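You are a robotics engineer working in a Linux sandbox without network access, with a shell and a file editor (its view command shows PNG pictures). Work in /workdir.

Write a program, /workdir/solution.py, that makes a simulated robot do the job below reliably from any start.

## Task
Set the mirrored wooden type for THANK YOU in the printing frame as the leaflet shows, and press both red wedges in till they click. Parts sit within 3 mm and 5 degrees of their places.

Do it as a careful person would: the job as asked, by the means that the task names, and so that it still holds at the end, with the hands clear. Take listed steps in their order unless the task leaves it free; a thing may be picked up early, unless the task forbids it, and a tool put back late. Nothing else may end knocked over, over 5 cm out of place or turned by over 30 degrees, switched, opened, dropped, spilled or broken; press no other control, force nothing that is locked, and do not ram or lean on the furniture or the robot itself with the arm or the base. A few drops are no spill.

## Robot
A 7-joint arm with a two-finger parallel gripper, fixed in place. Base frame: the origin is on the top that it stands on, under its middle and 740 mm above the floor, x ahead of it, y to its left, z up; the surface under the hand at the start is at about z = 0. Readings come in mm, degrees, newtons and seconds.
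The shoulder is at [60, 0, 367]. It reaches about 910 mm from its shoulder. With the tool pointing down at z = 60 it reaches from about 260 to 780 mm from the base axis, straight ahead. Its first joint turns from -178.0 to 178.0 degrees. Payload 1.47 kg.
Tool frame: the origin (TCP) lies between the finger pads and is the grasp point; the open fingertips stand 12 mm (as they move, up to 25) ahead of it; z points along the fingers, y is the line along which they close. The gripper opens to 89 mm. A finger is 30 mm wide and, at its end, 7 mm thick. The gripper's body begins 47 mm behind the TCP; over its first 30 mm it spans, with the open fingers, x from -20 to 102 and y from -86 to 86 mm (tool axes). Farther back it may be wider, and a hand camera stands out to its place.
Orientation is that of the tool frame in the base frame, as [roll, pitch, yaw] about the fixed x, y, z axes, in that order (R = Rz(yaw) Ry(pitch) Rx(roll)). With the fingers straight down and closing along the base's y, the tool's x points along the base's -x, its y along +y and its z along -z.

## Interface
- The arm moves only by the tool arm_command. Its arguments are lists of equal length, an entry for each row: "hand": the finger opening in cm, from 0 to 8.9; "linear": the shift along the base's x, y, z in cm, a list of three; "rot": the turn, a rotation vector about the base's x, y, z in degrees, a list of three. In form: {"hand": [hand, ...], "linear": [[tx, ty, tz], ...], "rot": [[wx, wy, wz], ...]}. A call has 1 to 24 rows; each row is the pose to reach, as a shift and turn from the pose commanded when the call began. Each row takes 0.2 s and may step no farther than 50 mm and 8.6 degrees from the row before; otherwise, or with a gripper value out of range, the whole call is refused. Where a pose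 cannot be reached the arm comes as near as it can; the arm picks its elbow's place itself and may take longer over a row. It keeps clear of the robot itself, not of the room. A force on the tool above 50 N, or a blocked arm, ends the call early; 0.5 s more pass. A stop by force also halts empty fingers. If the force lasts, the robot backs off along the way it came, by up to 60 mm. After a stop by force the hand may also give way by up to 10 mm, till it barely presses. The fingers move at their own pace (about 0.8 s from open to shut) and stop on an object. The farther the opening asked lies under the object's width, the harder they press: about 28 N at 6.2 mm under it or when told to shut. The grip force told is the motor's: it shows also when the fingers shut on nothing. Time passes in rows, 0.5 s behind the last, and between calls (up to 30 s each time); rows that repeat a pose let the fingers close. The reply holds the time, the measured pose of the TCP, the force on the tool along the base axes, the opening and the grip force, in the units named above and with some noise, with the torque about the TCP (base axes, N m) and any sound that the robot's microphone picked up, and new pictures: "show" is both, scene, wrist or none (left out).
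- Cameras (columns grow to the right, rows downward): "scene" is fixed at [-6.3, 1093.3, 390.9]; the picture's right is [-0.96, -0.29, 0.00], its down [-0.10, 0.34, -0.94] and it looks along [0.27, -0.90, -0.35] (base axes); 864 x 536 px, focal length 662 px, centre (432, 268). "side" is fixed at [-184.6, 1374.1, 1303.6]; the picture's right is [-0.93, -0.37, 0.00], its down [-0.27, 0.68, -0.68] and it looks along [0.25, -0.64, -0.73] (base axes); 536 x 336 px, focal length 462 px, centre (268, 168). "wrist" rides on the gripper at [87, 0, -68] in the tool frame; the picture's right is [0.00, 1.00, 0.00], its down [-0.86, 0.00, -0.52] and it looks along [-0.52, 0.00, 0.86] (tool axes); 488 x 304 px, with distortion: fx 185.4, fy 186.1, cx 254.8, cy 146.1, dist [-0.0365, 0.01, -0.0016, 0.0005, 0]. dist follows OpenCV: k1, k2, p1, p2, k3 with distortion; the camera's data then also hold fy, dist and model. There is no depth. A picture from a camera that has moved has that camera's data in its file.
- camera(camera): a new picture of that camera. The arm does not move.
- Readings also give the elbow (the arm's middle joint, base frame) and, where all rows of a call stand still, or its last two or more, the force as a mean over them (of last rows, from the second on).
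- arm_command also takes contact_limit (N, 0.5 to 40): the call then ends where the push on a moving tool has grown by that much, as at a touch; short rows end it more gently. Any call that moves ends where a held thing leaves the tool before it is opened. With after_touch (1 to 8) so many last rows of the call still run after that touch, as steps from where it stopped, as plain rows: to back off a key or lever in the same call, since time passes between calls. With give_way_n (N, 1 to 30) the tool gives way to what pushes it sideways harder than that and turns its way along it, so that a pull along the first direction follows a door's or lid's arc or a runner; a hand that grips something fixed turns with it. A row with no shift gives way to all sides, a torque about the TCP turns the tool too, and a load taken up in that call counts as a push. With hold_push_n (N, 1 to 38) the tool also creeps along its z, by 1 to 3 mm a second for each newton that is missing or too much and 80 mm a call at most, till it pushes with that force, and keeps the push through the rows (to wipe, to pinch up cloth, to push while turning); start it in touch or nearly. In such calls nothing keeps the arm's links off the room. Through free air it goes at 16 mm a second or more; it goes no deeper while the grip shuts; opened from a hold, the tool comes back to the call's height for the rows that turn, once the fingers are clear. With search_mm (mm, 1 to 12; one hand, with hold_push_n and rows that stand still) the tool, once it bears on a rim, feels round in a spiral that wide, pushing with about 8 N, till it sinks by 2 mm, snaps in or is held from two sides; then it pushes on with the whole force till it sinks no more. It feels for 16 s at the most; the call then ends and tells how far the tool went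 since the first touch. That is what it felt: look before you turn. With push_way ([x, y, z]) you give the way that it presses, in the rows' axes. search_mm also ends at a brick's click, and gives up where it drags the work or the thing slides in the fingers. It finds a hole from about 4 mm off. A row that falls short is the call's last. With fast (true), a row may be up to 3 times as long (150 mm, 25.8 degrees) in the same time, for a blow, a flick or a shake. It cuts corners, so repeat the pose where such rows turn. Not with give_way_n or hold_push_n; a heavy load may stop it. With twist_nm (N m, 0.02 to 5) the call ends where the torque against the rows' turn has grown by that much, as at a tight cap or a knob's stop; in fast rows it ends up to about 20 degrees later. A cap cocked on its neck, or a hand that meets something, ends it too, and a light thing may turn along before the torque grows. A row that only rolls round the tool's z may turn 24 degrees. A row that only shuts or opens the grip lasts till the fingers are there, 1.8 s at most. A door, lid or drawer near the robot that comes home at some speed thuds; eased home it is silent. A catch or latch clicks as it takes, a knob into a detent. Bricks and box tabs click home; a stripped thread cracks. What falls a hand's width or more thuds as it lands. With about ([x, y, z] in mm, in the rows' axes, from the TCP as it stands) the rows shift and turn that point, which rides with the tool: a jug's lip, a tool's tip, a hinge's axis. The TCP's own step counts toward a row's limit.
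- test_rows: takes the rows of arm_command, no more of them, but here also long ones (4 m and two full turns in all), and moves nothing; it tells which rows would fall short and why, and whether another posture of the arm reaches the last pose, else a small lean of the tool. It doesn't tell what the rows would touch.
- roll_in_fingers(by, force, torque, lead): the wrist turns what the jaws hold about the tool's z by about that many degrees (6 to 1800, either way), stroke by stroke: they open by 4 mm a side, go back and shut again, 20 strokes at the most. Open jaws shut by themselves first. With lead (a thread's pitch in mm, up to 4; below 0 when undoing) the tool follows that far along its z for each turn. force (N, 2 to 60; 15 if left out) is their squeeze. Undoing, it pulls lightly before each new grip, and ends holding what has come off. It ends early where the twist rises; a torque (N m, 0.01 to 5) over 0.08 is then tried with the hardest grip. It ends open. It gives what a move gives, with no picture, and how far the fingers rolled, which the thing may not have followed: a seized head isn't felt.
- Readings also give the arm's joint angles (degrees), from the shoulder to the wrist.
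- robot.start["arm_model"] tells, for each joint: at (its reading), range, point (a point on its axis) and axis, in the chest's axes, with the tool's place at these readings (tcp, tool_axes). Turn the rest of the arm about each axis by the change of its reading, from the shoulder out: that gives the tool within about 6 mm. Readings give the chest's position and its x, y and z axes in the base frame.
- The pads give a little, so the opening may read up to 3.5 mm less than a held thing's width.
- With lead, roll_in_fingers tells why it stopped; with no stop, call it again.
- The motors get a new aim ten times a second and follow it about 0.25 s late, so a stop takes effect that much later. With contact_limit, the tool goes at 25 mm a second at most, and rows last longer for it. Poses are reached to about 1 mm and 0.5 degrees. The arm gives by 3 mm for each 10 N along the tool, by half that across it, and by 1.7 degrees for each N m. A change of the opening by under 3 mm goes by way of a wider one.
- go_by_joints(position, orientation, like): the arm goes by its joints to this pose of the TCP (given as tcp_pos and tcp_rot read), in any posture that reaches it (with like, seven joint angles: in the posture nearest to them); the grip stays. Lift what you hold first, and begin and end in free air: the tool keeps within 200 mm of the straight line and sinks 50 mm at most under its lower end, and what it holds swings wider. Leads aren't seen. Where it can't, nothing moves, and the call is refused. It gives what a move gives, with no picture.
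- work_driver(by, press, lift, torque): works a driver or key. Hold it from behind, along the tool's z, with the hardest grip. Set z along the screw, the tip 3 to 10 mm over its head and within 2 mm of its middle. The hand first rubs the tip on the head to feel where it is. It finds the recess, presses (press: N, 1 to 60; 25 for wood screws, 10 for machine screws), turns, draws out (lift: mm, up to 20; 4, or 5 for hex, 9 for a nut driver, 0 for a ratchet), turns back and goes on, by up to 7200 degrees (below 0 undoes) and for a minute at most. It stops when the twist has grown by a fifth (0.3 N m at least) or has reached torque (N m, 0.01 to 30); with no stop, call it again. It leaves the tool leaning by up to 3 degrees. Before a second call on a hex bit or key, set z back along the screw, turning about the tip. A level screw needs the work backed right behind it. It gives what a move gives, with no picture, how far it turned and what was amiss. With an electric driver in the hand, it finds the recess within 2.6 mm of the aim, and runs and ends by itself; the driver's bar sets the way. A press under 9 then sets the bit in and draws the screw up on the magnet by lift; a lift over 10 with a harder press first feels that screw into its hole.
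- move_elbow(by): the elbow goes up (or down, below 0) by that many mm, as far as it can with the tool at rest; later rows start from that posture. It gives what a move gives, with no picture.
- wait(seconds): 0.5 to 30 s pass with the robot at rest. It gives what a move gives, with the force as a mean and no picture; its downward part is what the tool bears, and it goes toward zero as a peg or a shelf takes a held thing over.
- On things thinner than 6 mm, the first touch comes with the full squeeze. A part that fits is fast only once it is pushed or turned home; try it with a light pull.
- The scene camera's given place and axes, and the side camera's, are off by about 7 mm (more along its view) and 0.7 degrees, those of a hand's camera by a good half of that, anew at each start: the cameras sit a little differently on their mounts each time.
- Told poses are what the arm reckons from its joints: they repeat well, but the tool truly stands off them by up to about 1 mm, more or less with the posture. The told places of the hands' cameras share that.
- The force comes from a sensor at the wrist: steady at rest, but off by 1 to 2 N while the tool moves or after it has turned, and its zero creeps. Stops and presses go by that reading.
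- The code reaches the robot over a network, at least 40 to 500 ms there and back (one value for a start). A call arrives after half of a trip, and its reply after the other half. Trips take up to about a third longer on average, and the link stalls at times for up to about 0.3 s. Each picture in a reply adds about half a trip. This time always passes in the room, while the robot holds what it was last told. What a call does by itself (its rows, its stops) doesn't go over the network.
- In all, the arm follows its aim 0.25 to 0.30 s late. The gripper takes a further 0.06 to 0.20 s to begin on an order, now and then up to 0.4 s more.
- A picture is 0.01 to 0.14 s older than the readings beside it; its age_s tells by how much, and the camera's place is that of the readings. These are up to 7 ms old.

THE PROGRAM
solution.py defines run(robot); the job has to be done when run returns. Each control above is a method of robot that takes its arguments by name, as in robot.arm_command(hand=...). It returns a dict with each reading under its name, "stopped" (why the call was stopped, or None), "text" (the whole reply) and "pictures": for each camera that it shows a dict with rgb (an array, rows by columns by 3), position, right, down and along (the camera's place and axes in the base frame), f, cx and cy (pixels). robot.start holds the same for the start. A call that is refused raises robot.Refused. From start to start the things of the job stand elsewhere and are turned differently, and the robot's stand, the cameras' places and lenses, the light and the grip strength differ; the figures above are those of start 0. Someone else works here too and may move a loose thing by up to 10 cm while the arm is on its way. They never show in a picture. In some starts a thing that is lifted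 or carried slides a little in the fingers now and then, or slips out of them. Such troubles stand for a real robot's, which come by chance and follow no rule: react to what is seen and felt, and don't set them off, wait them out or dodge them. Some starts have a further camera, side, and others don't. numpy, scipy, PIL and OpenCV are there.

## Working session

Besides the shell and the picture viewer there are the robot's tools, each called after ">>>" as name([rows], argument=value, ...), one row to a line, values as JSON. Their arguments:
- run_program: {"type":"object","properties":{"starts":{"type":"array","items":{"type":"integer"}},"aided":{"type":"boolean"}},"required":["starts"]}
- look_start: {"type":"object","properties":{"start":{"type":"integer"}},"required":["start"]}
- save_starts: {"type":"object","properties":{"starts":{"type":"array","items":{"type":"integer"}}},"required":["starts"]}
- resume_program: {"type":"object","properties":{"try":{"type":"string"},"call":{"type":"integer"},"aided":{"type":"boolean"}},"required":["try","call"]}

Start 0 reads:
t: 0.0
tcp_pos: [104.7, 356.6, 251.7]
tcp_rot: [179.9, 0.3, -180.0]
force: [0.0, 0.0, 0.0]
torque: [0.0, 0.0, 0.0]
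gripper_width: 88.8
finger_force: 0.0
joint angles: [76.6, -15.4, 6.3, 146.2, 1.8, 49.1, -98.5]
elbow: [48.0, -25.8, 662.7]
chest position: [0.1, 0.1, 367.0]
chest axes: [[1.0, -0.0004, 0.0], [0.0004, 1.0, 0.0], [0.0, 0.0, 1.0]]
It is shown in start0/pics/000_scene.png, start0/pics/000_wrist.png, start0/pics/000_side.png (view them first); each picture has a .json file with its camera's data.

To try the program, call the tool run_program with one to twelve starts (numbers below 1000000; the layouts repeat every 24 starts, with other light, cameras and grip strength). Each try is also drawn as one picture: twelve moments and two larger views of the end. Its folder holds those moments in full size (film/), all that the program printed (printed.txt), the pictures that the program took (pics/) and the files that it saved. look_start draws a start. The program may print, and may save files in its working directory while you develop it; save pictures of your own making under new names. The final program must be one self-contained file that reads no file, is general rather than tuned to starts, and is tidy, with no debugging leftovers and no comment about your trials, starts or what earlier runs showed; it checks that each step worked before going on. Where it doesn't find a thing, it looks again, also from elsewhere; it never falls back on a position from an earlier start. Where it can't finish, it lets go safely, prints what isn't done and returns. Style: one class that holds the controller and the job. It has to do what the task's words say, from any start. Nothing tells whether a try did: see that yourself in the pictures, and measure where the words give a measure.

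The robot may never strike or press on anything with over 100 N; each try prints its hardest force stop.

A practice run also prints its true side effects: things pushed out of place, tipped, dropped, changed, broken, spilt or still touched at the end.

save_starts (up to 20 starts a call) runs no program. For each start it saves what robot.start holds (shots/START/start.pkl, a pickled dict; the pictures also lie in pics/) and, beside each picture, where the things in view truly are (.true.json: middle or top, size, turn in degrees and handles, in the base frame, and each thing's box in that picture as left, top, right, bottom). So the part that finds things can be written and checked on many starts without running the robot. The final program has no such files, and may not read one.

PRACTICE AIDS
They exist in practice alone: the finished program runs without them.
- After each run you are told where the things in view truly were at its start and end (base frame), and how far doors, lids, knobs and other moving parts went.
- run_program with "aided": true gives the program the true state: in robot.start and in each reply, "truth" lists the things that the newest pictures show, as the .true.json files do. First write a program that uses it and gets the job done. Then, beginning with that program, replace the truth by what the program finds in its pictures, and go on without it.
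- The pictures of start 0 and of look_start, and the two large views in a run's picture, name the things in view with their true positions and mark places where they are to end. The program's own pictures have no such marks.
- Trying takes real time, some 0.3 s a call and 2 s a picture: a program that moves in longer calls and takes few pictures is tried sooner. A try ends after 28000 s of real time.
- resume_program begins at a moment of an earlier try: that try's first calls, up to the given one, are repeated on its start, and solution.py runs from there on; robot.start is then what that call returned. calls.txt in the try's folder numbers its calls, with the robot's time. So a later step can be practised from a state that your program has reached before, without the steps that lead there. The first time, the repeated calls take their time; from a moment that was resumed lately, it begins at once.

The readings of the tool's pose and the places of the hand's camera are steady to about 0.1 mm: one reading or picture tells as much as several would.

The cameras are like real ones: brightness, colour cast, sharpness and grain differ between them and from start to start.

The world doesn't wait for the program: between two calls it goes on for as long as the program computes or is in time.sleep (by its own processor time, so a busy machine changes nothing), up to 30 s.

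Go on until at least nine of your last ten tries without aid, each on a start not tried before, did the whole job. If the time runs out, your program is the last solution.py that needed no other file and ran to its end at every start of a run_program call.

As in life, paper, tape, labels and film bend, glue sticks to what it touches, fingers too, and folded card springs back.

```bash
cd /workdir; ls -laR . | head -50; cat start0/pics/*.json; nproc; free -g; python3 -V; pip list 2>/dev/null
```

```text
.:
total 16
drwxr-xr-x  4 agent agent 4096 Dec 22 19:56 .
drwxr-xr-x 22 root  root  4096 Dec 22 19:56 ..
drwxr-xr-x  2 agent agent 4096 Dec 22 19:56 pics
drwxr-xr-x  3 agent agent 4096 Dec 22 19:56 start0

./pics:
total 8
drwxr-xr-x 2 agent agent 4096 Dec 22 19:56 .
drwxr-xr-x 4 agent agent 4096 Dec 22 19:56 ..

./start0:
total 12
drwxr-xr-x 3 agent agent 4096 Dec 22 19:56 .
drwxr-xr-x 4 agent agent 4096 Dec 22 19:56 ..
drwxr-xr-x 2 agent agent 4096 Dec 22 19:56 pics

./start0/pics:
total 1140
drwxr-xr-x 2 agent agent   4096 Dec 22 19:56 .
drwxr-xr-x 3 agent agent   4096 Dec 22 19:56 ..
-rw-r--r-- 1 agent agent    195 Jan  1  1970 000_scene.json
-rw-r--r-- 1 agent agent 637173 Jan  1  1970 000_scene.png
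-rw-r--r-- 1 agent agent    198 Jan  1  1970 000_side.json
-rw-r--r-- 1 agent agent 287422 Jan  1  1970 000_side.png
-rw-r--r-- 1 agent agent    268 Jan  1  1970 000_wrist.json
-rw-r--r-- 1 agent agent 215897 Jan  1  1970 000_wrist.png
{"position": [-6.3, 1093.3, 390.9], "right": [-0.956, -0.2933, 0.0], "down": [-0.1029, 0.3354, -0.9364], "along": [0.2746, -0.8953, -0.3509], "f": 661.7, "cx": 432.0, "cy": 268.0, "age_s": 0.114}{"position": [-184.6, 1374.1, 1303.6], "right": [-0.9285, -0.3713, 0.0], "down": [-0.2708, 0.6773, -0.6841], "along": [0.254, -0.6352, -0.7294], "f": 461.6, "cx": 268.0, "cy": 168.0, "age_s": 0.129}{"position": [18.3, 356.2, 319.3], "right": [-0.0002, 1.0, 0.0022], "down": [0.8528, -0.0009, 0.5223], "along": [0.5223, 0.0021, -0.8528], "f": 185.4, "cx": 254.8, "cy": 146.1, "fy": 186.1, "dist": [-0.0365, 0.01, -0.0016, 0.0005, 0], "model": "radial", "age_s": 0.14}2
               total        used        free      shared  buff/cache   available
Mem:               3           0           3           0           0           3
Swap:              0           0           0
Python 3.13.15
```

View /workdir/start0/pics/000_scene.png

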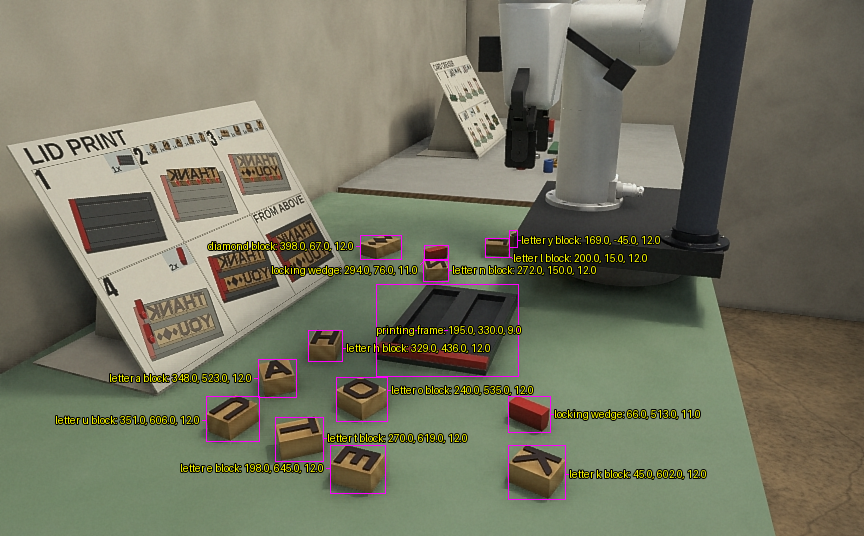

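View /workdir/start0/pics/000_wrist.png

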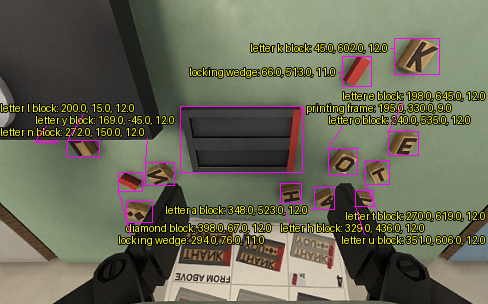

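View /workdir/start0/pics/000_side.png

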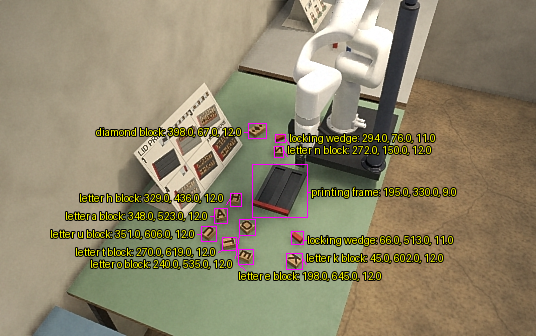

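>>> save_starts(starts=[0,1,2,3,4,5,6,7,8,9,10,11])

```text
shots/0: start.pkl, pics/000_scene.true.json, pics/000_wrist.true.json, pics/000_side.true.json
shots/1: start.pkl, pics/000_scene.true.json, pics/000_wrist.true.json, pics/000_side.true.json
shots/2: start.pkl, pics/000_scene.true.json, pics/000_wrist.true.json, pics/000_side.true.json
shots/3: start.pkl, pics/000_scene.true.json, pics/000_wrist.true.json, pics/000_side.true.json
shots/4: start.pkl, pics/000_scene.true.json, pics/000_wrist.true.json, pics/000_side.true.json
shots/5: start.pkl, pics/000_scene.true.json, pics/000_wrist.true.json, pics/000_side.true.json
shots/6: start.pkl, pics/000_scene.true.json, pics/000_wrist.true.json, pics/000_side.true.json
shots/7: start.pkl, pics/000_scene.true.json, pics/000_wrist.true.json, pics/000_side.true.json
shots/8: start.pkl, pics/000_scene.true.json, pics/000_wrist.true.json, pics/000_side.true.json
shots/9: start.pkl, pics/000_scene.true.json, pics/000_wrist.true.json, pics/000_side.true.json
shots/10: start.pkl, pics/000_scene.true.json, pics/000_wrist.true.json, pics/000_side.true.json
shots/11: start.pkl, pics/000_scene.true.json, pics/000_wrist.true.json, pics/000_side.true.json
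```

```bash
cd /workdir; ls -R shots | head -30; cat shots/0/pics/*.true.json | head -c 9000; python3 -c "
import numpy, scipy, cv2, PIL; print(numpy.__version__, scipy.__version__, cv2.__version__, PIL.__version__)"; which gcc g++; python3 -c "import matplotlib"; python3 -c "import torch"; python3 -c "import sklearn"
```

```text
shots:
0
1
10
11
2
3
4
5
6
7
8
9

shots/0:
pics
start.pkl

shots/0/pics:
000_scene.json
000_scene.png
000_scene.true.json
000_side.json
000_side.png
000_side.true.json
000_wrist.json
000_wrist.png
000_wrist.true.json

shots/1:
{"time_s": 0.0, "things": [{"name": "letter t block", "centre": [270.0, 619.0, 12.0], "size": [30.0, 40.0, 23.0], "yaw": 126.0, "tilt": 0, "foot_top_z": [0.0, 23.0], "box": [275, 417, 323, 461]}, {"name": "letter h block", "centre": [329.0, 436.0, 12.0], "size": [33.0, 40.0, 23.0], "yaw": -167.0, "tilt": 0, "foot_top_z": [0.0, 23.0], "box": [308, 330, 342, 361]}, {"name": "letter a block", "centre": [348.0, 523.0, 12.0], "size": [34.0, 40.0, 23.0], "yaw": -141.0, "tilt": 0, "foot_top_z": [0.0, 23.0], "box": [258, 359, 296, 397]}, {"name": "letter n block", "centre": [272.0, 150.0, 12.0], "size": [35.0, 40.0, 23.0], "yaw": 24.0, "tilt": 0, "foot_top_z": [0.0, 23.0], "box": [423, 259, 448, 281]}, {"name": "letter k block", "centre": [45.0, 602.0, 12.0], "size": [32.0, 40.0, 23.0], "yaw": -108.0, "tilt": 0, "foot_top_z": [0.0, 23.0], "box": [508, 445, 565, 499]}, {"name": "letter y block", "centre": [169.0, -45.0, 12.0], "size": [34.0, 40.0, 23.0], "yaw": -3.0, "tilt": 0, "foot_top_z": [0.0, 23.0], "box": [509, 230, 517, 247]}, {"name": "letter o block", "centre": [240.0, 535.0, 12.0], "size": [36.0, 40.0, 23.0], "yaw": 65.0, "tilt": 0, "foot_top_z": [0.0, 23.0], "box": [336, 377, 387, 421]}, {"name": "letter u block", "centre":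 [351.0, 606.0, 12.0], "size": [31.0, 40.0, 23.0], "yaw": -13.0, "tilt": 0, "foot_top_z": [0.0, 23.0], "box": [206, 396, 259, 441]}, {"name": "diamond block", "centre": [398.0, 67.0, 12.0], "size": [64.0, 40.0, 23.0], "yaw": -111.0, "tilt": 0, "foot_top_z": [0.0, 23.0], "box": [360, 235, 401, 259]}, {"name": "locking wedge", "centre": [294.0, 76.0, 11.0], "size": [16.0, 39.0, 21.0], "yaw": -39.0, "tilt": 0, "foot_top_z": [0.0, 21.0], "box": [424, 245, 448, 260]}, {"name": "locking wedge", "centre": [66.0, 513.0, 11.0], "size": [16.0, 39.0, 21.0], "yaw": -113.0, "tilt": 0, "foot_top_z": [0.0, 21.0], "box": [508, 396, 550, 432]}, {"name": "printing frame", "centre": [195.0, 330.0, 9.0], "size": [209.0, 136.0, 18.0], "yaw": -90.0, "tilt": 0, "foot_top_z": [0.0, 18.0], "box": [376, 284, 518, 376]}, {"name": "letter e block", "centre": [198.0, 645.0, 12.0], "size": [29.0, 40.0, 23.0], "yaw": -94.0, "tilt": 0, "foot_top_z": [0.0, 23.0], "box": [330, 445, 385, 493]}, {"name": "letter l block", "centre": [200.0, 15.0, 12.0], "size": [28.0, 40.0, 23.0], "yaw": -84.0, "tilt": 0, "foot_top_z": [0.0, 23.0], "box": [485, 238, 509, 257]}]}{"time_s": 0.0, "things": [{"name": "letter t block", "centre": [270.0, 619.0, 12.0], "size": [30.0, 40.0, 23.0], "yaw": 126.0, "tilt": 0, "foot_top_z": [0.0, 23.0], "box": [222, 237, 236, 250]}, {"name": "letter h block", "centre": [329.0, 436.0, 12.0], "size": [33.0, 40.0, 23.0], "yaw": -167.0, "tilt": 0, "foot_top_z": [0.0, 23.0], "box": [230, 193, 241, 206]}, {"name": "letter a block", "centre": [348.0, 523.0, 12.0], "size": [34.0, 40.0, 23.0], "yaw": -141.0, "tilt": 0, "foot_top_z": [0.0, 23.0], "box": [214, 208, 227, 223]}, {"name": "letter n block", "centre": [272.0, 150.0, 12.0], "size": [35.0, 40.0, 23.0], "yaw": 24.0, "tilt": 0, "foot_top_z":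 [0.0, 23.0], "box": [274, 146, 283, 157]}, {"name": "letter k block", "centre": [45.0, 602.0, 12.0], "size": [32.0, 40.0, 23.0], "yaw": -108.0, "tilt": 0, "foot_top_z": [0.0, 23.0], "box": [286, 253, 302, 269]}, {"name": "letter y block", "centre": [169.0, -45.0, 12.0], "size": [34.0, 40.0, 23.0], "yaw": -3.0, "tilt": 0, "foot_top_z": [0.0, 23.0]}, {"name": "letter o block", "centre": [240.0, 535.0, 12.0], "size": [36.0, 40.0, 23.0], "yaw": 65.0, "tilt": 0, "foot_top_z": [0.0, 23.0], "box": [239, 219, 255, 235]}, {"name": "letter u block", "centre": [351.0, 606.0, 12.0], "size": [31.0, 40.0, 23.0], "yaw": -13.0, "tilt": 0, "foot_top_z": [0.0, 23.0], "box": [201, 226, 216, 241]}, {"name": "diamond block", "centre": [398.0, 67.0, 12.0], "size": [64.0, 40.0, 23.0], "yaw": -111.0, "tilt": 0, "foot_top_z": [0.0, 23.0], "box": [248, 123, 266, 138]}, {"name": "locking wedge", "centre": [294.0, 76.0, 11.0], "size": [16.0, 39.0, 21.0], "yaw": -39.0, "tilt": 0, "foot_top_z": [0.0, 21.0], "box": [275, 134, 285, 142]}, {"name": "locking wedge", "centre": [66.0, 513.0, 11.0], "size": [16.0, 39.0, 21.0], "yaw": -113.0, "tilt": 0, "foot_top_z": [0.0, 21.0], "box": [291, 231, 303, 244]}, {"name": "printing frame", "centre": [195.0, 330.0, 9.0], "size": [209.0, 136.0, 18.0], "yaw": -90.0, "tilt": 0, "foot_top_z": [0.0, 18.0], "box": [252, 164, 307, 217]}, {"name": "letter e block", "centre": [198.0, 645.0, 12.0], "size": [29.0, 40.0, 23.0], "yaw": -94.0, "tilt": 0, "foot_top_z": [0.0, 23.0], "box": [238, 249, 253, 264]}, {"name": "letter l block", "centre": [200.0, 15.0, 12.0], "size": [28.0, 40.0, 23.0], "yaw": -84.0, "tilt": 0, "foot_top_z": [0.0, 23.0]}]}{"time_s": 0.0, "things": [{"name": "letter t block", "centre": [270.0, 619.0, 12.0], "size": [30.0, 40.0, 23.0], "yaw": 126.0, "tilt":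 0, "foot_top_z": [0.0, 23.0], "box": [365, 160, 389, 184]}, {"name": "letter h block", "centre": [329.0, 436.0, 12.0], "size": [33.0, 40.0, 23.0], "yaw": -167.0, "tilt": 0, "foot_top_z": [0.0, 23.0], "box": [280, 183, 301, 203]}, {"name": "letter a block", "centre": [348.0, 523.0, 12.0], "size": [34.0, 40.0, 23.0], "yaw": -141.0, "tilt": 0, "foot_top_z": [0.0, 23.0], "box": [314, 187, 334, 209]}, {"name": "letter n block", "centre": [272.0, 150.0, 12.0], "size": [35.0, 40.0, 23.0], "yaw": 24.0, "tilt": 0, "foot_top_z": [0.0, 23.0], "box": [145, 162, 174, 185]}, {"name": "letter k block", "centre": [45.0, 602.0, 12.0], "size": [32.0, 40.0, 23.0], "yaw": -108.0, "tilt": 0, "foot_top_z": [0.0, 23.0], "box": [394, 38, 439, 74]}, {"name": "letter y block", "centre": [169.0, -45.0, 12.0], "size": [34.0, 40.0, 23.0], "yaw": -3.0, "tilt": 0, "foot_top_z": [0.0, 23.0], "box": [35, 140, 57, 142]}, {"name": "letter o block", "centre": [240.0, 535.0, 12.0], "size": [36.0, 40.0, 23.0], "yaw": 65.0, "tilt": 0, "foot_top_z": [0.0, 23.0], "box": [328, 148, 357, 174]}, {"name": "letter u block", "centre": [351.0, 606.0, 12.0], "size": [31.0, 40.0, 23.0], "yaw": -13.0, "tilt": 0, "foot_top_z": [0.0, 23.0], "box": [355, 190, 373, 206]}, {"name": "diamond block", "centre": [398.0, 67.0, 12.0], "size": [64.0, 40.0, 23.0], "yaw": -111.0, "tilt": 0, "foot_top_z": [0.0, 23.0], "box": [126, 201, 152, 222]}, {"name": "locking wedge", "centre": [294.0, 76.0, 11.0], "size": [16.0, 39.0, 21.0], "yaw": -39.0, "tilt": 0, "foot_top_z": [0.0, 21.0], "box": [118, 172, 142, 191]}, {"name": "locking wedge", "centre": [66.0, 513.0, 11.0], "size": [16.0, 39.0, 21.0], "yaw": -113.0, "tilt": 0, "foot_top_z": [0.0, 21.0], "box": [342, 56, 371, 86]}, {"name": "printing frame", "centre": [195.0, 330.0, 9.0], "size":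 [209.0, 136.0, 18.0], "yaw": -90.0, "tilt": 0, "foot_top_z": [0.0, 18.0], "box": [180, 106, 302, 172]}, {"name": "letter e block", "centre": [198.0, 645.0, 12.0], "size": [29.0, 40.0, 23.0], "yaw": -94.0, "tilt": 0, "foot_top_z": [0.0, 23.0], "box": [388, 131, 418, 155]}, {"name": "letter l block", "centre": [200.0, 15.0, 12.0], "size": [28.0, 40.0, 23.0], "yaw": -84.0, "tilt": 0, "foot_top_z": [0.0, 23.0], "box": [67, 140, 99, 157]}]}2.3.5 1.16.1 4.12.0 12.3.0which: no gcc in (/usr/local/sbin:/usr/local/bin:/usr/sbin:/usr/bin:/sbin:/bin)
which: no g++ in (/usr/local/sbin:/usr/local/bin:/usr/sbin:/usr/bin:/sbin:/bin)
Traceback (most recent call last):
  File "<string>", line 1, in <module>
    import matplotlib
ModuleNotFoundError: No module named 'matplotlib'
Traceback (most recent call last):
  File "<string>", line 1, in <module>
    import torch
ModuleNotFoundError: No module named 'torch'
Traceback (most recent call last):
  File "<string>", line 1, in <module>
    import sklearn
ModuleNotFoundError: No module named 'sklearn'
```

```bash
cd /workdir; cat > mont.py <<'E'
import cv2, numpy as np, sys
def mont(files, out, cols=2, scale=1.0):
    ims=[cv2.imread(f) if isinstance(f,str) else f for f in files]
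    ims=[cv2.resize(i,None,fx=scale,fy=scale,interpolation=cv2.INTER_CUBIC if scale>1 else cv2.INTER_AREA) for i in ims]
    h=max(i.shape[0] for i in ims); w=max(i.shape[1] for i in ims)
    rows=(len(ims)+cols-1)//cols
    M=np.zeros((rows*h,cols*w,3),np.uint8)
    for k,i in enumerate(ims):
        M[k//cols*h:k//cols*h+i.shape[0],k%cols*w:k%cols*w+i.shape[1]]=i
    cv2.imwrite(out,M)
if __name__=='__main__':
    mont(sys.argv[4:],sys.argv[1],int(sys.argv[2]),float(sys.argv[3]))
E
mkdir -p v; python3 mont.py v/a.png 2 1 shots/{1,2,3,4,5,6}/pics/000_scene.png
python3 -c "
import cv2
i=cv2.imread('shots/0/pics/000_scene.png')[90:400,0:350]
cv2.imwrite('v/b.png',cv2.resize(i,None,fx=4,fy=4,interpolation=cv2.INTER_CUBIC))
import pickle
d=pickle.load(open('shots/0/start.pkl','rb'))
for k,v in d.items():
    if k=='pictures':
        for c,p in v.items(): print(c,{a:(b if a!='rgb' else b.shape) for a,b in p.items()})
    else: print(k,v)
"
```

```text
stopped None
text t: 0.0
tcp_pos: [104.7, 356.6, 251.7]
tcp_rot: [179.9, 0.3, -180.0]
force: [0.0, 0.0, 0.0]
torque: [0.0, 0.0, 0.0]
gripper_width: 88.8
finger_force: 0.0
joint angles: [76.6, -15.4, 6.3, 146.2, 1.8, 49.1, -98.5]
elbow: [48.0, -25.8, 662.7]
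chest position: [0.1, 0.1, 367.0]
chest axes: [[1.0, -0.0004, 0.0], [0.0004, 1.0, 0.0], [0.0, 0.0, 1.0]]
t 0.0
tcp_pos [104.7, 356.6, 251.7]
tcp_rot [179.9, 0.3, -180.0]
force [0.0, 0.0, 0.0]
torque [0.0, 0.0, 0.0]
gripper_width 88.8
finger_force 0.0
joint angles [76.6, -15.4, 6.3, 146.2, 1.8, 49.1, -98.5]
elbow [48.0, -25.8, 662.7]
chest position [0.1, 0.1, 367.0]
chest axes [[1.0, -0.0004, 0.0], [0.0004, 1.0, 0.0], [0.0, 0.0, 1.0]]
scene {'position': array([  -6.3, 1093.3,  390.9]), 'right': array([-0.956 , -0.2933,  0.    ]), 'down': array([-0.1029,  0.3354, -0.9364]), 'along': array([ 0.2746, -0.8953, -0.3509]), 'f': 661.7, 'cx': 432.0, 'cy': 268.0, 'age_s': 0.114, 'rgb': (536, 864, 3)}
wrist {'position': array([ 18.3, 356.2, 319.3]), 'right': array([-2.0e-04,  1.0e+00,  2.2e-03]), 'down': array([ 0.8528, -0.0009,  0.5223]), 'along': array([ 0.5223,  0.0021, -0.8528]), 'f': 185.4, 'cx': 254.8, 'cy': 146.1, 'fy': 186.1, 'dist': array([-0.0365,  0.01  , -0.0016,  0.0005,  0.    ]), 'model': 'radial', 'age_s': 0.14, 'rgb': (304, 488, 3)}
side {'position': array([-184.6, 1374.1, 1303.6]), 'right': array([-0.9285, -0.3713,  0.    ]), 'down': array([-0.2708,  0.6773, -0.6841]), 'along': array([ 0.254 , -0.6352, -0.7294]), 'f': 461.6, 'cx': 268.0, 'cy': 168.0, 'age_s': 0.129, 'rgb': (336, 536, 3)}
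arm_model {'at': [76.65, -15.43, 6.29, 146.16, 1.8, 49.07, -98.51], 'range': [[-175.0, 175.0], [-116.0, 118.0], [-175.0, 175.0], [-3.0, 181.0], [-175.0, 175.0], [-95.0, 178.0], [-175.0, 175.0]], 'point': [[60.0, 0.0, 0.0], [60.0, 0.0, 0.0], [42.0, -75.9, 282.5], [48.0, -25.6, 296.4], [92.1, 281.2, 131.2], [92.1, 281.2, 131.2], [103.8, 356.5, 34.4]], 'axis': [[0.0, 0.0, 1.0], [-0.973, 0.2309, 0.0], [-0.0615, -0.2589, 0.9639], [-0.9915, 0.1267, -0.0292], [0.1149, 0.7483, -0.6533], [-0.9891, 0.1471, -0.0054], [0.0057, 0.0016, -1.0]], 'slides': [False, False, False, False, False, False, False], 'tcp': [104.7, 356.7, -115.4], 'tool_axes': [[-1.0, -0.0009, -0.0057], [-0.0009, 1.0, 0.0016], [0.0057, 0.0016, -1.0]]}
```

View /workdir/v/a.png

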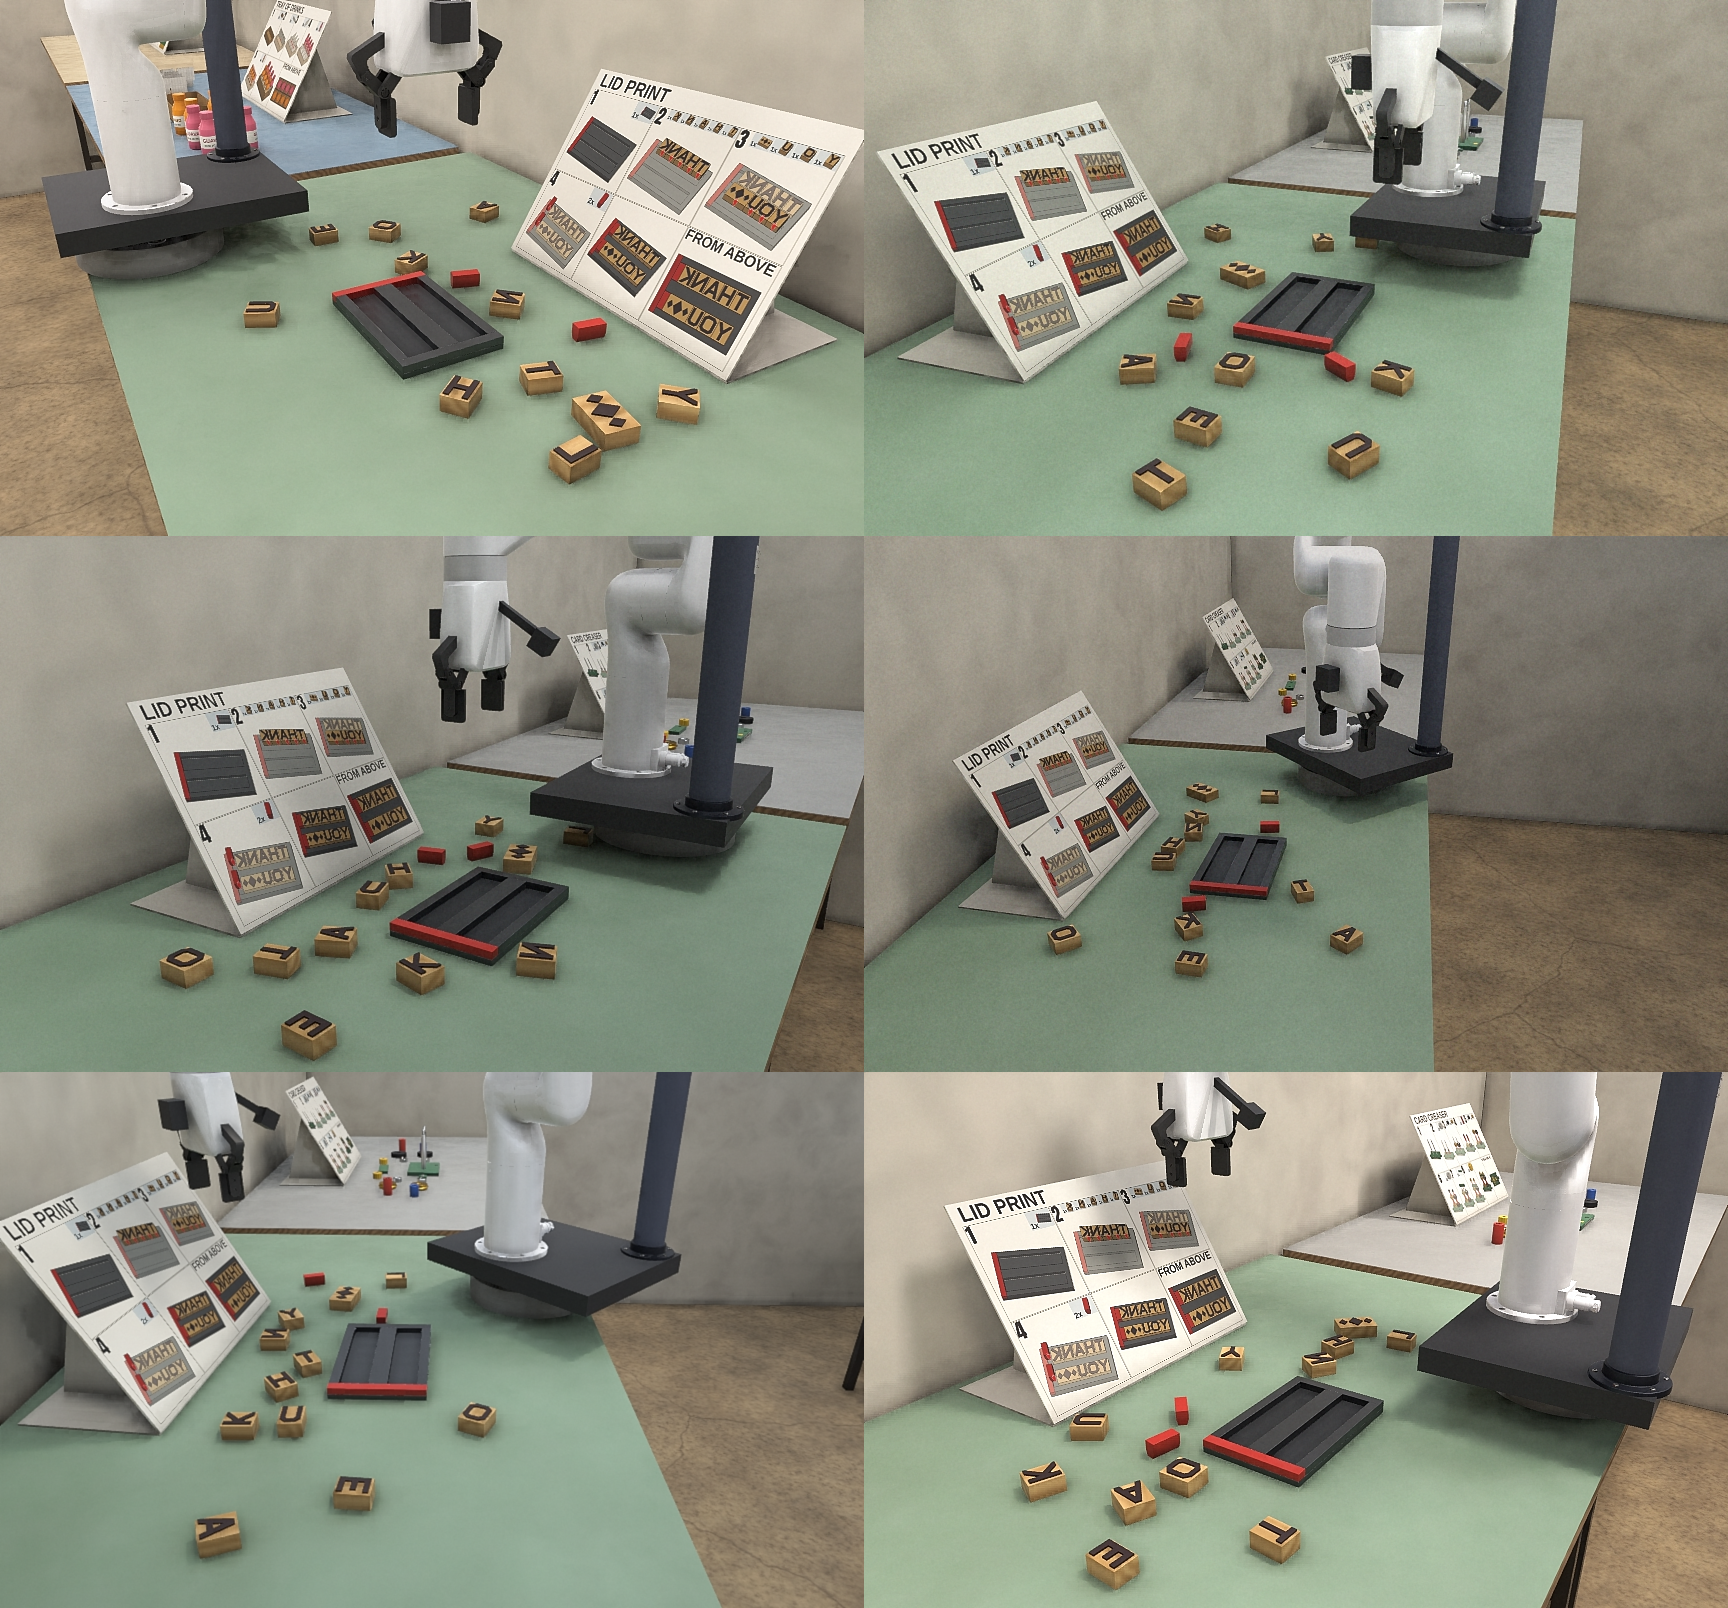

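View /workdir/v/b.png

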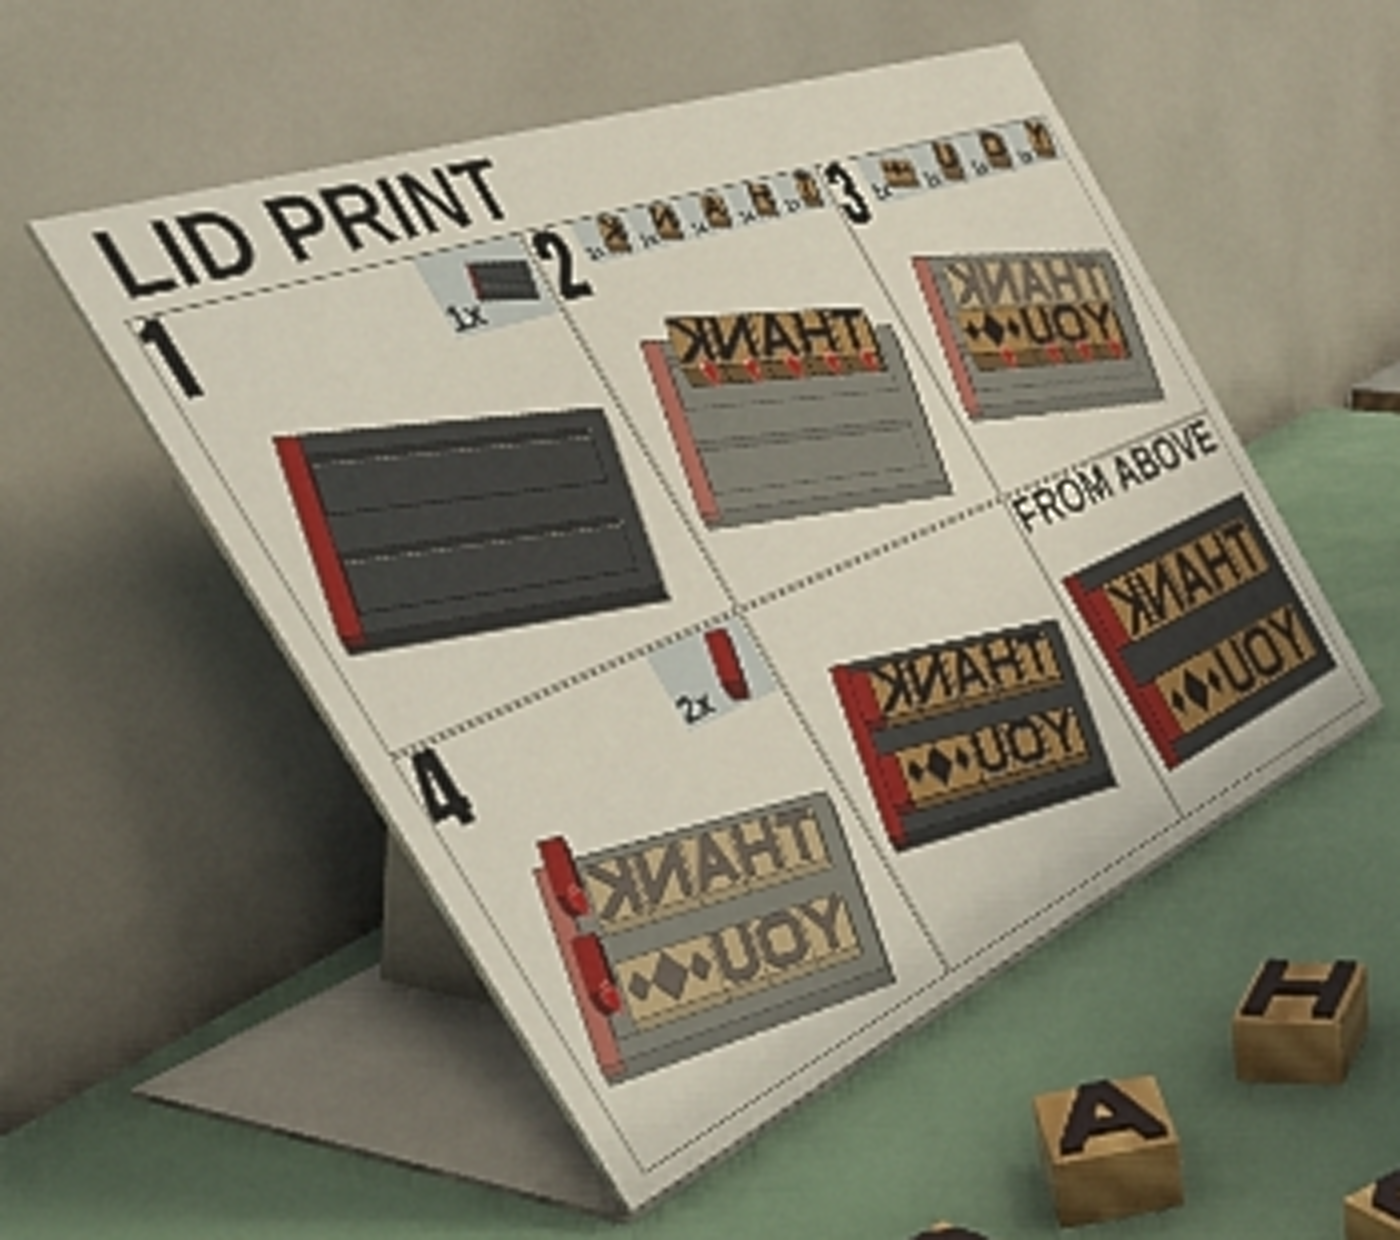

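>>> save_starts(starts=[12,13,14,15,16,17,18,19,20,21,22,23,24,25,26,27])

```text
shots/12: start.pkl, pics/000_scene.true.json, pics/000_wrist.true.json, pics/000_side.true.json
shots/13: start.pkl, pics/000_scene.true.json, pics/000_wrist.true.json, pics/000_side.true.json
shots/14: start.pkl, pics/000_scene.true.json, pics/000_wrist.true.json, pics/000_side.true.json
shots/15: start.pkl, pics/000_scene.true.json, pics/000_wrist.true.json, pics/000_side.true.json
shots/16: start.pkl, pics/000_scene.true.json, pics/000_wrist.true.json, pics/000_side.true.json
shots/17: start.pkl, pics/000_scene.true.json, pics/000_wrist.true.json, pics/000_side.true.json
shots/18: start.pkl, pics/000_scene.true.json, pics/000_wrist.true.json, pics/000_side.true.json
shots/19: start.pkl, pics/000_scene.true.json, pics/000_wrist.true.json, pics/000_side.true.json
shots/20: start.pkl, pics/000_scene.true.json, pics/000_wrist.true.json, pics/000_side.true.json
shots/21: start.pkl, pics/000_scene.true.json, pics/000_wrist.true.json, pics/000_side.true.json
shots/22: start.pkl, pics/000_scene.true.json, pics/000_wrist.true.json, pics/000_side.true.json
shots/23: start.pkl, pics/000_scene.true.json, pics/000_wrist.true.json, pics/000_side.true.json
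shots/24: start.pkl, pics/000_scene.true.json, pics/000_wrist.true.json, pics/000_side.true.json
shots/25: start.pkl, pics/000_scene.true.json, pics/000_wrist.true.json, pics/000_side.true.json
shots/26: start.pkl, pics/000_scene.true.json, pics/000_wrist.true.json, pics/000_side.true.json
shots/27: start.pkl, pics/000_scene.true.json, pics/000_wrist.true.json, pics/000_side.true.json
```

```bash
cd /workdir; cat > lay.py <<'E'
import json,glob,pickle,numpy as np,os
def truth(s):
    T={}
    for f in glob.glob(f'shots/{s}/pics/*.true.json'):
        for t in json.load(open(f))['things']:
            T[(t['name'],tuple(t['centre']))]=t
    return list(T.values())
if __name__=='__main__':
  for s in range(28):
    d=pickle.load(open(f'shots/{s}/start.pkl','rb'))
    T=truth(s)
    fr=[t for t in T if 'frame' in t['name']][0]
    print(s,'tcp',d['tcp_pos'],d['tcp_rot'],'J',d['joint angles'],list(d['pictures']),'fr',fr['centre'],fr['yaw'],fr['size'],len(T))
    print('    ',' '.join(f"{t['name'].replace('letter ','').replace(' block','')[:4]}:{t['centre'][0]:.0f},{t['centre'][1]:.0f}" for t in T if t is not fr), set(t['centre'][2] for t in T))
E
python3 lay.py
```

```text
0 tcp [104.7, 356.6, 251.7] [179.9, 0.3, -180.0] J [76.6, -15.4, 6.3, 146.2, 1.8, 49.1, -98.5] ['scene', 'wrist', 'side'] fr [195.0, 330.0, 9.0] -90.0 [209.0, 136.0, 18.0] 14
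     t:270,619 h:329,436 a:348,523 n:272,150 k:45,602 y:169,-45 o:240,535 u:351,606 diam:398,67 lock:294,76 lock:66,513 e:198,645 l:200,15 {9.0, 11.0, 12.0}
1 tcp [477.7, 238.6, 279.9] [-180.0, 0.0, -180.0] J [9.4, 5.4, 20.8, 119.0, -2.3, 56.0, -148.5] ['scene', 'wrist', 'side'] fr [420.0, 245.0, 9.0] 0.0 [209.0, 136.0, 18.0] 14
     t:610,304 h:597,210 a:147,528 n:449,369 k:273,319 y:719,398 o:141,340 u:316,81 diam:703,314 lock:555,418 lock:357,361 l:735,250 prin:500,580 {9.0, 11.0, 12.0, 133.0}
2 tcp [10.7, 447.8, 245.8] [180.0, 0.0, 179.9] J [91.0, 2.4, 5.4, 128.4, -0.3, 49.2, -83.4] ['scene', 'wrist', 'side'] fr [145.0, 380.0, 9.0] -90.0 [209.0, 136.0, 18.0] 13
     t:136,787 h:422,129 a:273,616 n:311,440 k:-14,526 y:221,106 o:165,575 u:-15,681 diam:288,299 lock:251,548 lock:51,523 e:148,695 {9.0, 11.0, 12.0}
3 tcp [149.4, 363.8, 246.9] [-179.9, -0.1, 179.9] J [69.8, -11.8, 6.3, 143.5, 1.8, 48.3, -105.2] ['scene', 'wrist', 'side'] fr [95.0, 430.0, 9.0] -90.0 [209.0, 136.0, 18.0] 14
     t:219,661 h:246,399 a:193,594 n:-16,514 k:75,602 y:244,143 o:289,722 u:237,470 diam:134,251 lock:250,309 lock:199,255 prin:413,427 l:100,115 {9.0, 11.0, 12.0, 133.0}
4 tcp [332.0, 394.0, 281.4] [-180.0, 0.0, 180.0] J [50.0, 4.6, 5.5, 119.4, -0.5, 56.1, -124.3] ['scene', 'wrist', 'side'] fr [442.0, 237.0, 9.0] -135.0 [209.0, 136.0, 18.0] 13
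     t:411,384 h:515,109 a:441,540 n:451,73 k:624,369 y:413,18 o:795,290 u:556,151 diam:334,-98 lock:583,314 lock:312,140 e:667,457 {9.0, 11.0, 12.0}
5 tcp [506.5, -170.4, 256.5] [180.0, 0.1, 179.9] J [-3.4, 6.5, -17.9, 121.7, 2.6, 52.1, 157.3] ['scene', 'wrist', 'side'] fr [371.0, 25.0, 9.0] -135.0 [209.0, 136.0, 18.0] 14
     t:466,-36 h:530,-5 a:734,203 n:458,-138 k:620,43 y:397,-186 o:393,236 u:567,79 diam:276,-197 lock:281,-87 lock:263,-312 prin:597,-227 l:152,-202 {9.0, 11.0, 12.0, 133.0}
6 tcp [493.9, 203.5, 280.6] [179.9, 0.0, 179.9] J [8.9, 4.9, 16.6, 119.4, -1.6, 56.0, -153.6] ['scene', 'wrist', 'side'] fr [245.0, 330.0, 9.0] -90.0 [209.0, 136.0, 18.0] 14
     t:142,533 h:323,93 a:300,564 n:313,165 k:409,590 y:434,218 o:287,499 u:457,480 diam:338,6 lock:354,459 lock:389,384 prin:605,284 l:250,15 {9.0, 11.0, 12.0, 133.0}
7 tcp [23.9, 523.4, 240.2] [-180.0, 0.0, 179.9] J [87.9, 15.9, 6.5, 111.8, -2.3, 52.4, -84.4] ['scene', 'wrist', 'side'] fr [245.0, 280.0, 9.0] -90.0 [209.0, 136.0, 18.0] 13
     t:258,511 h:178,82 a:63,466 n:342,132 k:523,617 y:265,44 o:299,438 u:129,297 diam:458,33 lock:407,310 lock:333,546 e:248,595 {9.0, 11.0, 12.0}
8 tcp [223.0, 391.2, 277.7] [-179.9, 0.0, 179.9] J [60.1, -5.3, 7.2, 131.3, 0.8, 54.0, -113.1] ['scene', 'wrist', 'side'] fr [95.0, 430.0, 9.0] -90.0 [209.0, 136.0, 18.0] 14
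     t:282,519 h:298,178 a:205,553 n:-30,337 k:75,613 y:232,293 o:230,726 u:216,640 diam:246,447 lock:281,364 lock:162,626 prin:443,499 l:100,115 {9.0, 11.0, 12.0, 133.0}
9 tcp [-12.8, 509.4, 276.5] [-179.9, -0.1, 179.8] J [91.9, 11.4, 6.7, 111.5, -1.5, 57.3, -80.6] ['scene', 'wrist', 'side'] fr [95.0, 530.0, 9.0] -90.0 [209.0, 136.0, 18.0] 14
     t:92,722 h:95,372 a:181,770 n:24,350 k:222,508 y:319,298 o:285,434 u:274,676 diam:136,280 lock:-28,580 lock:-15,661 l:100,215 e:98,845 {9.0, 11.0, 12.0}Traceback (most recent call last):
  File "/workdir/lay.py", line 12, in <module>
    fr=[t for t in T if 'frame' in t['name']][0]
       ~~~~~~~~~~~~~~~~~~~~~~~~~~~~~~~~~~~~~~^^^
IndexError: list index out of range
```

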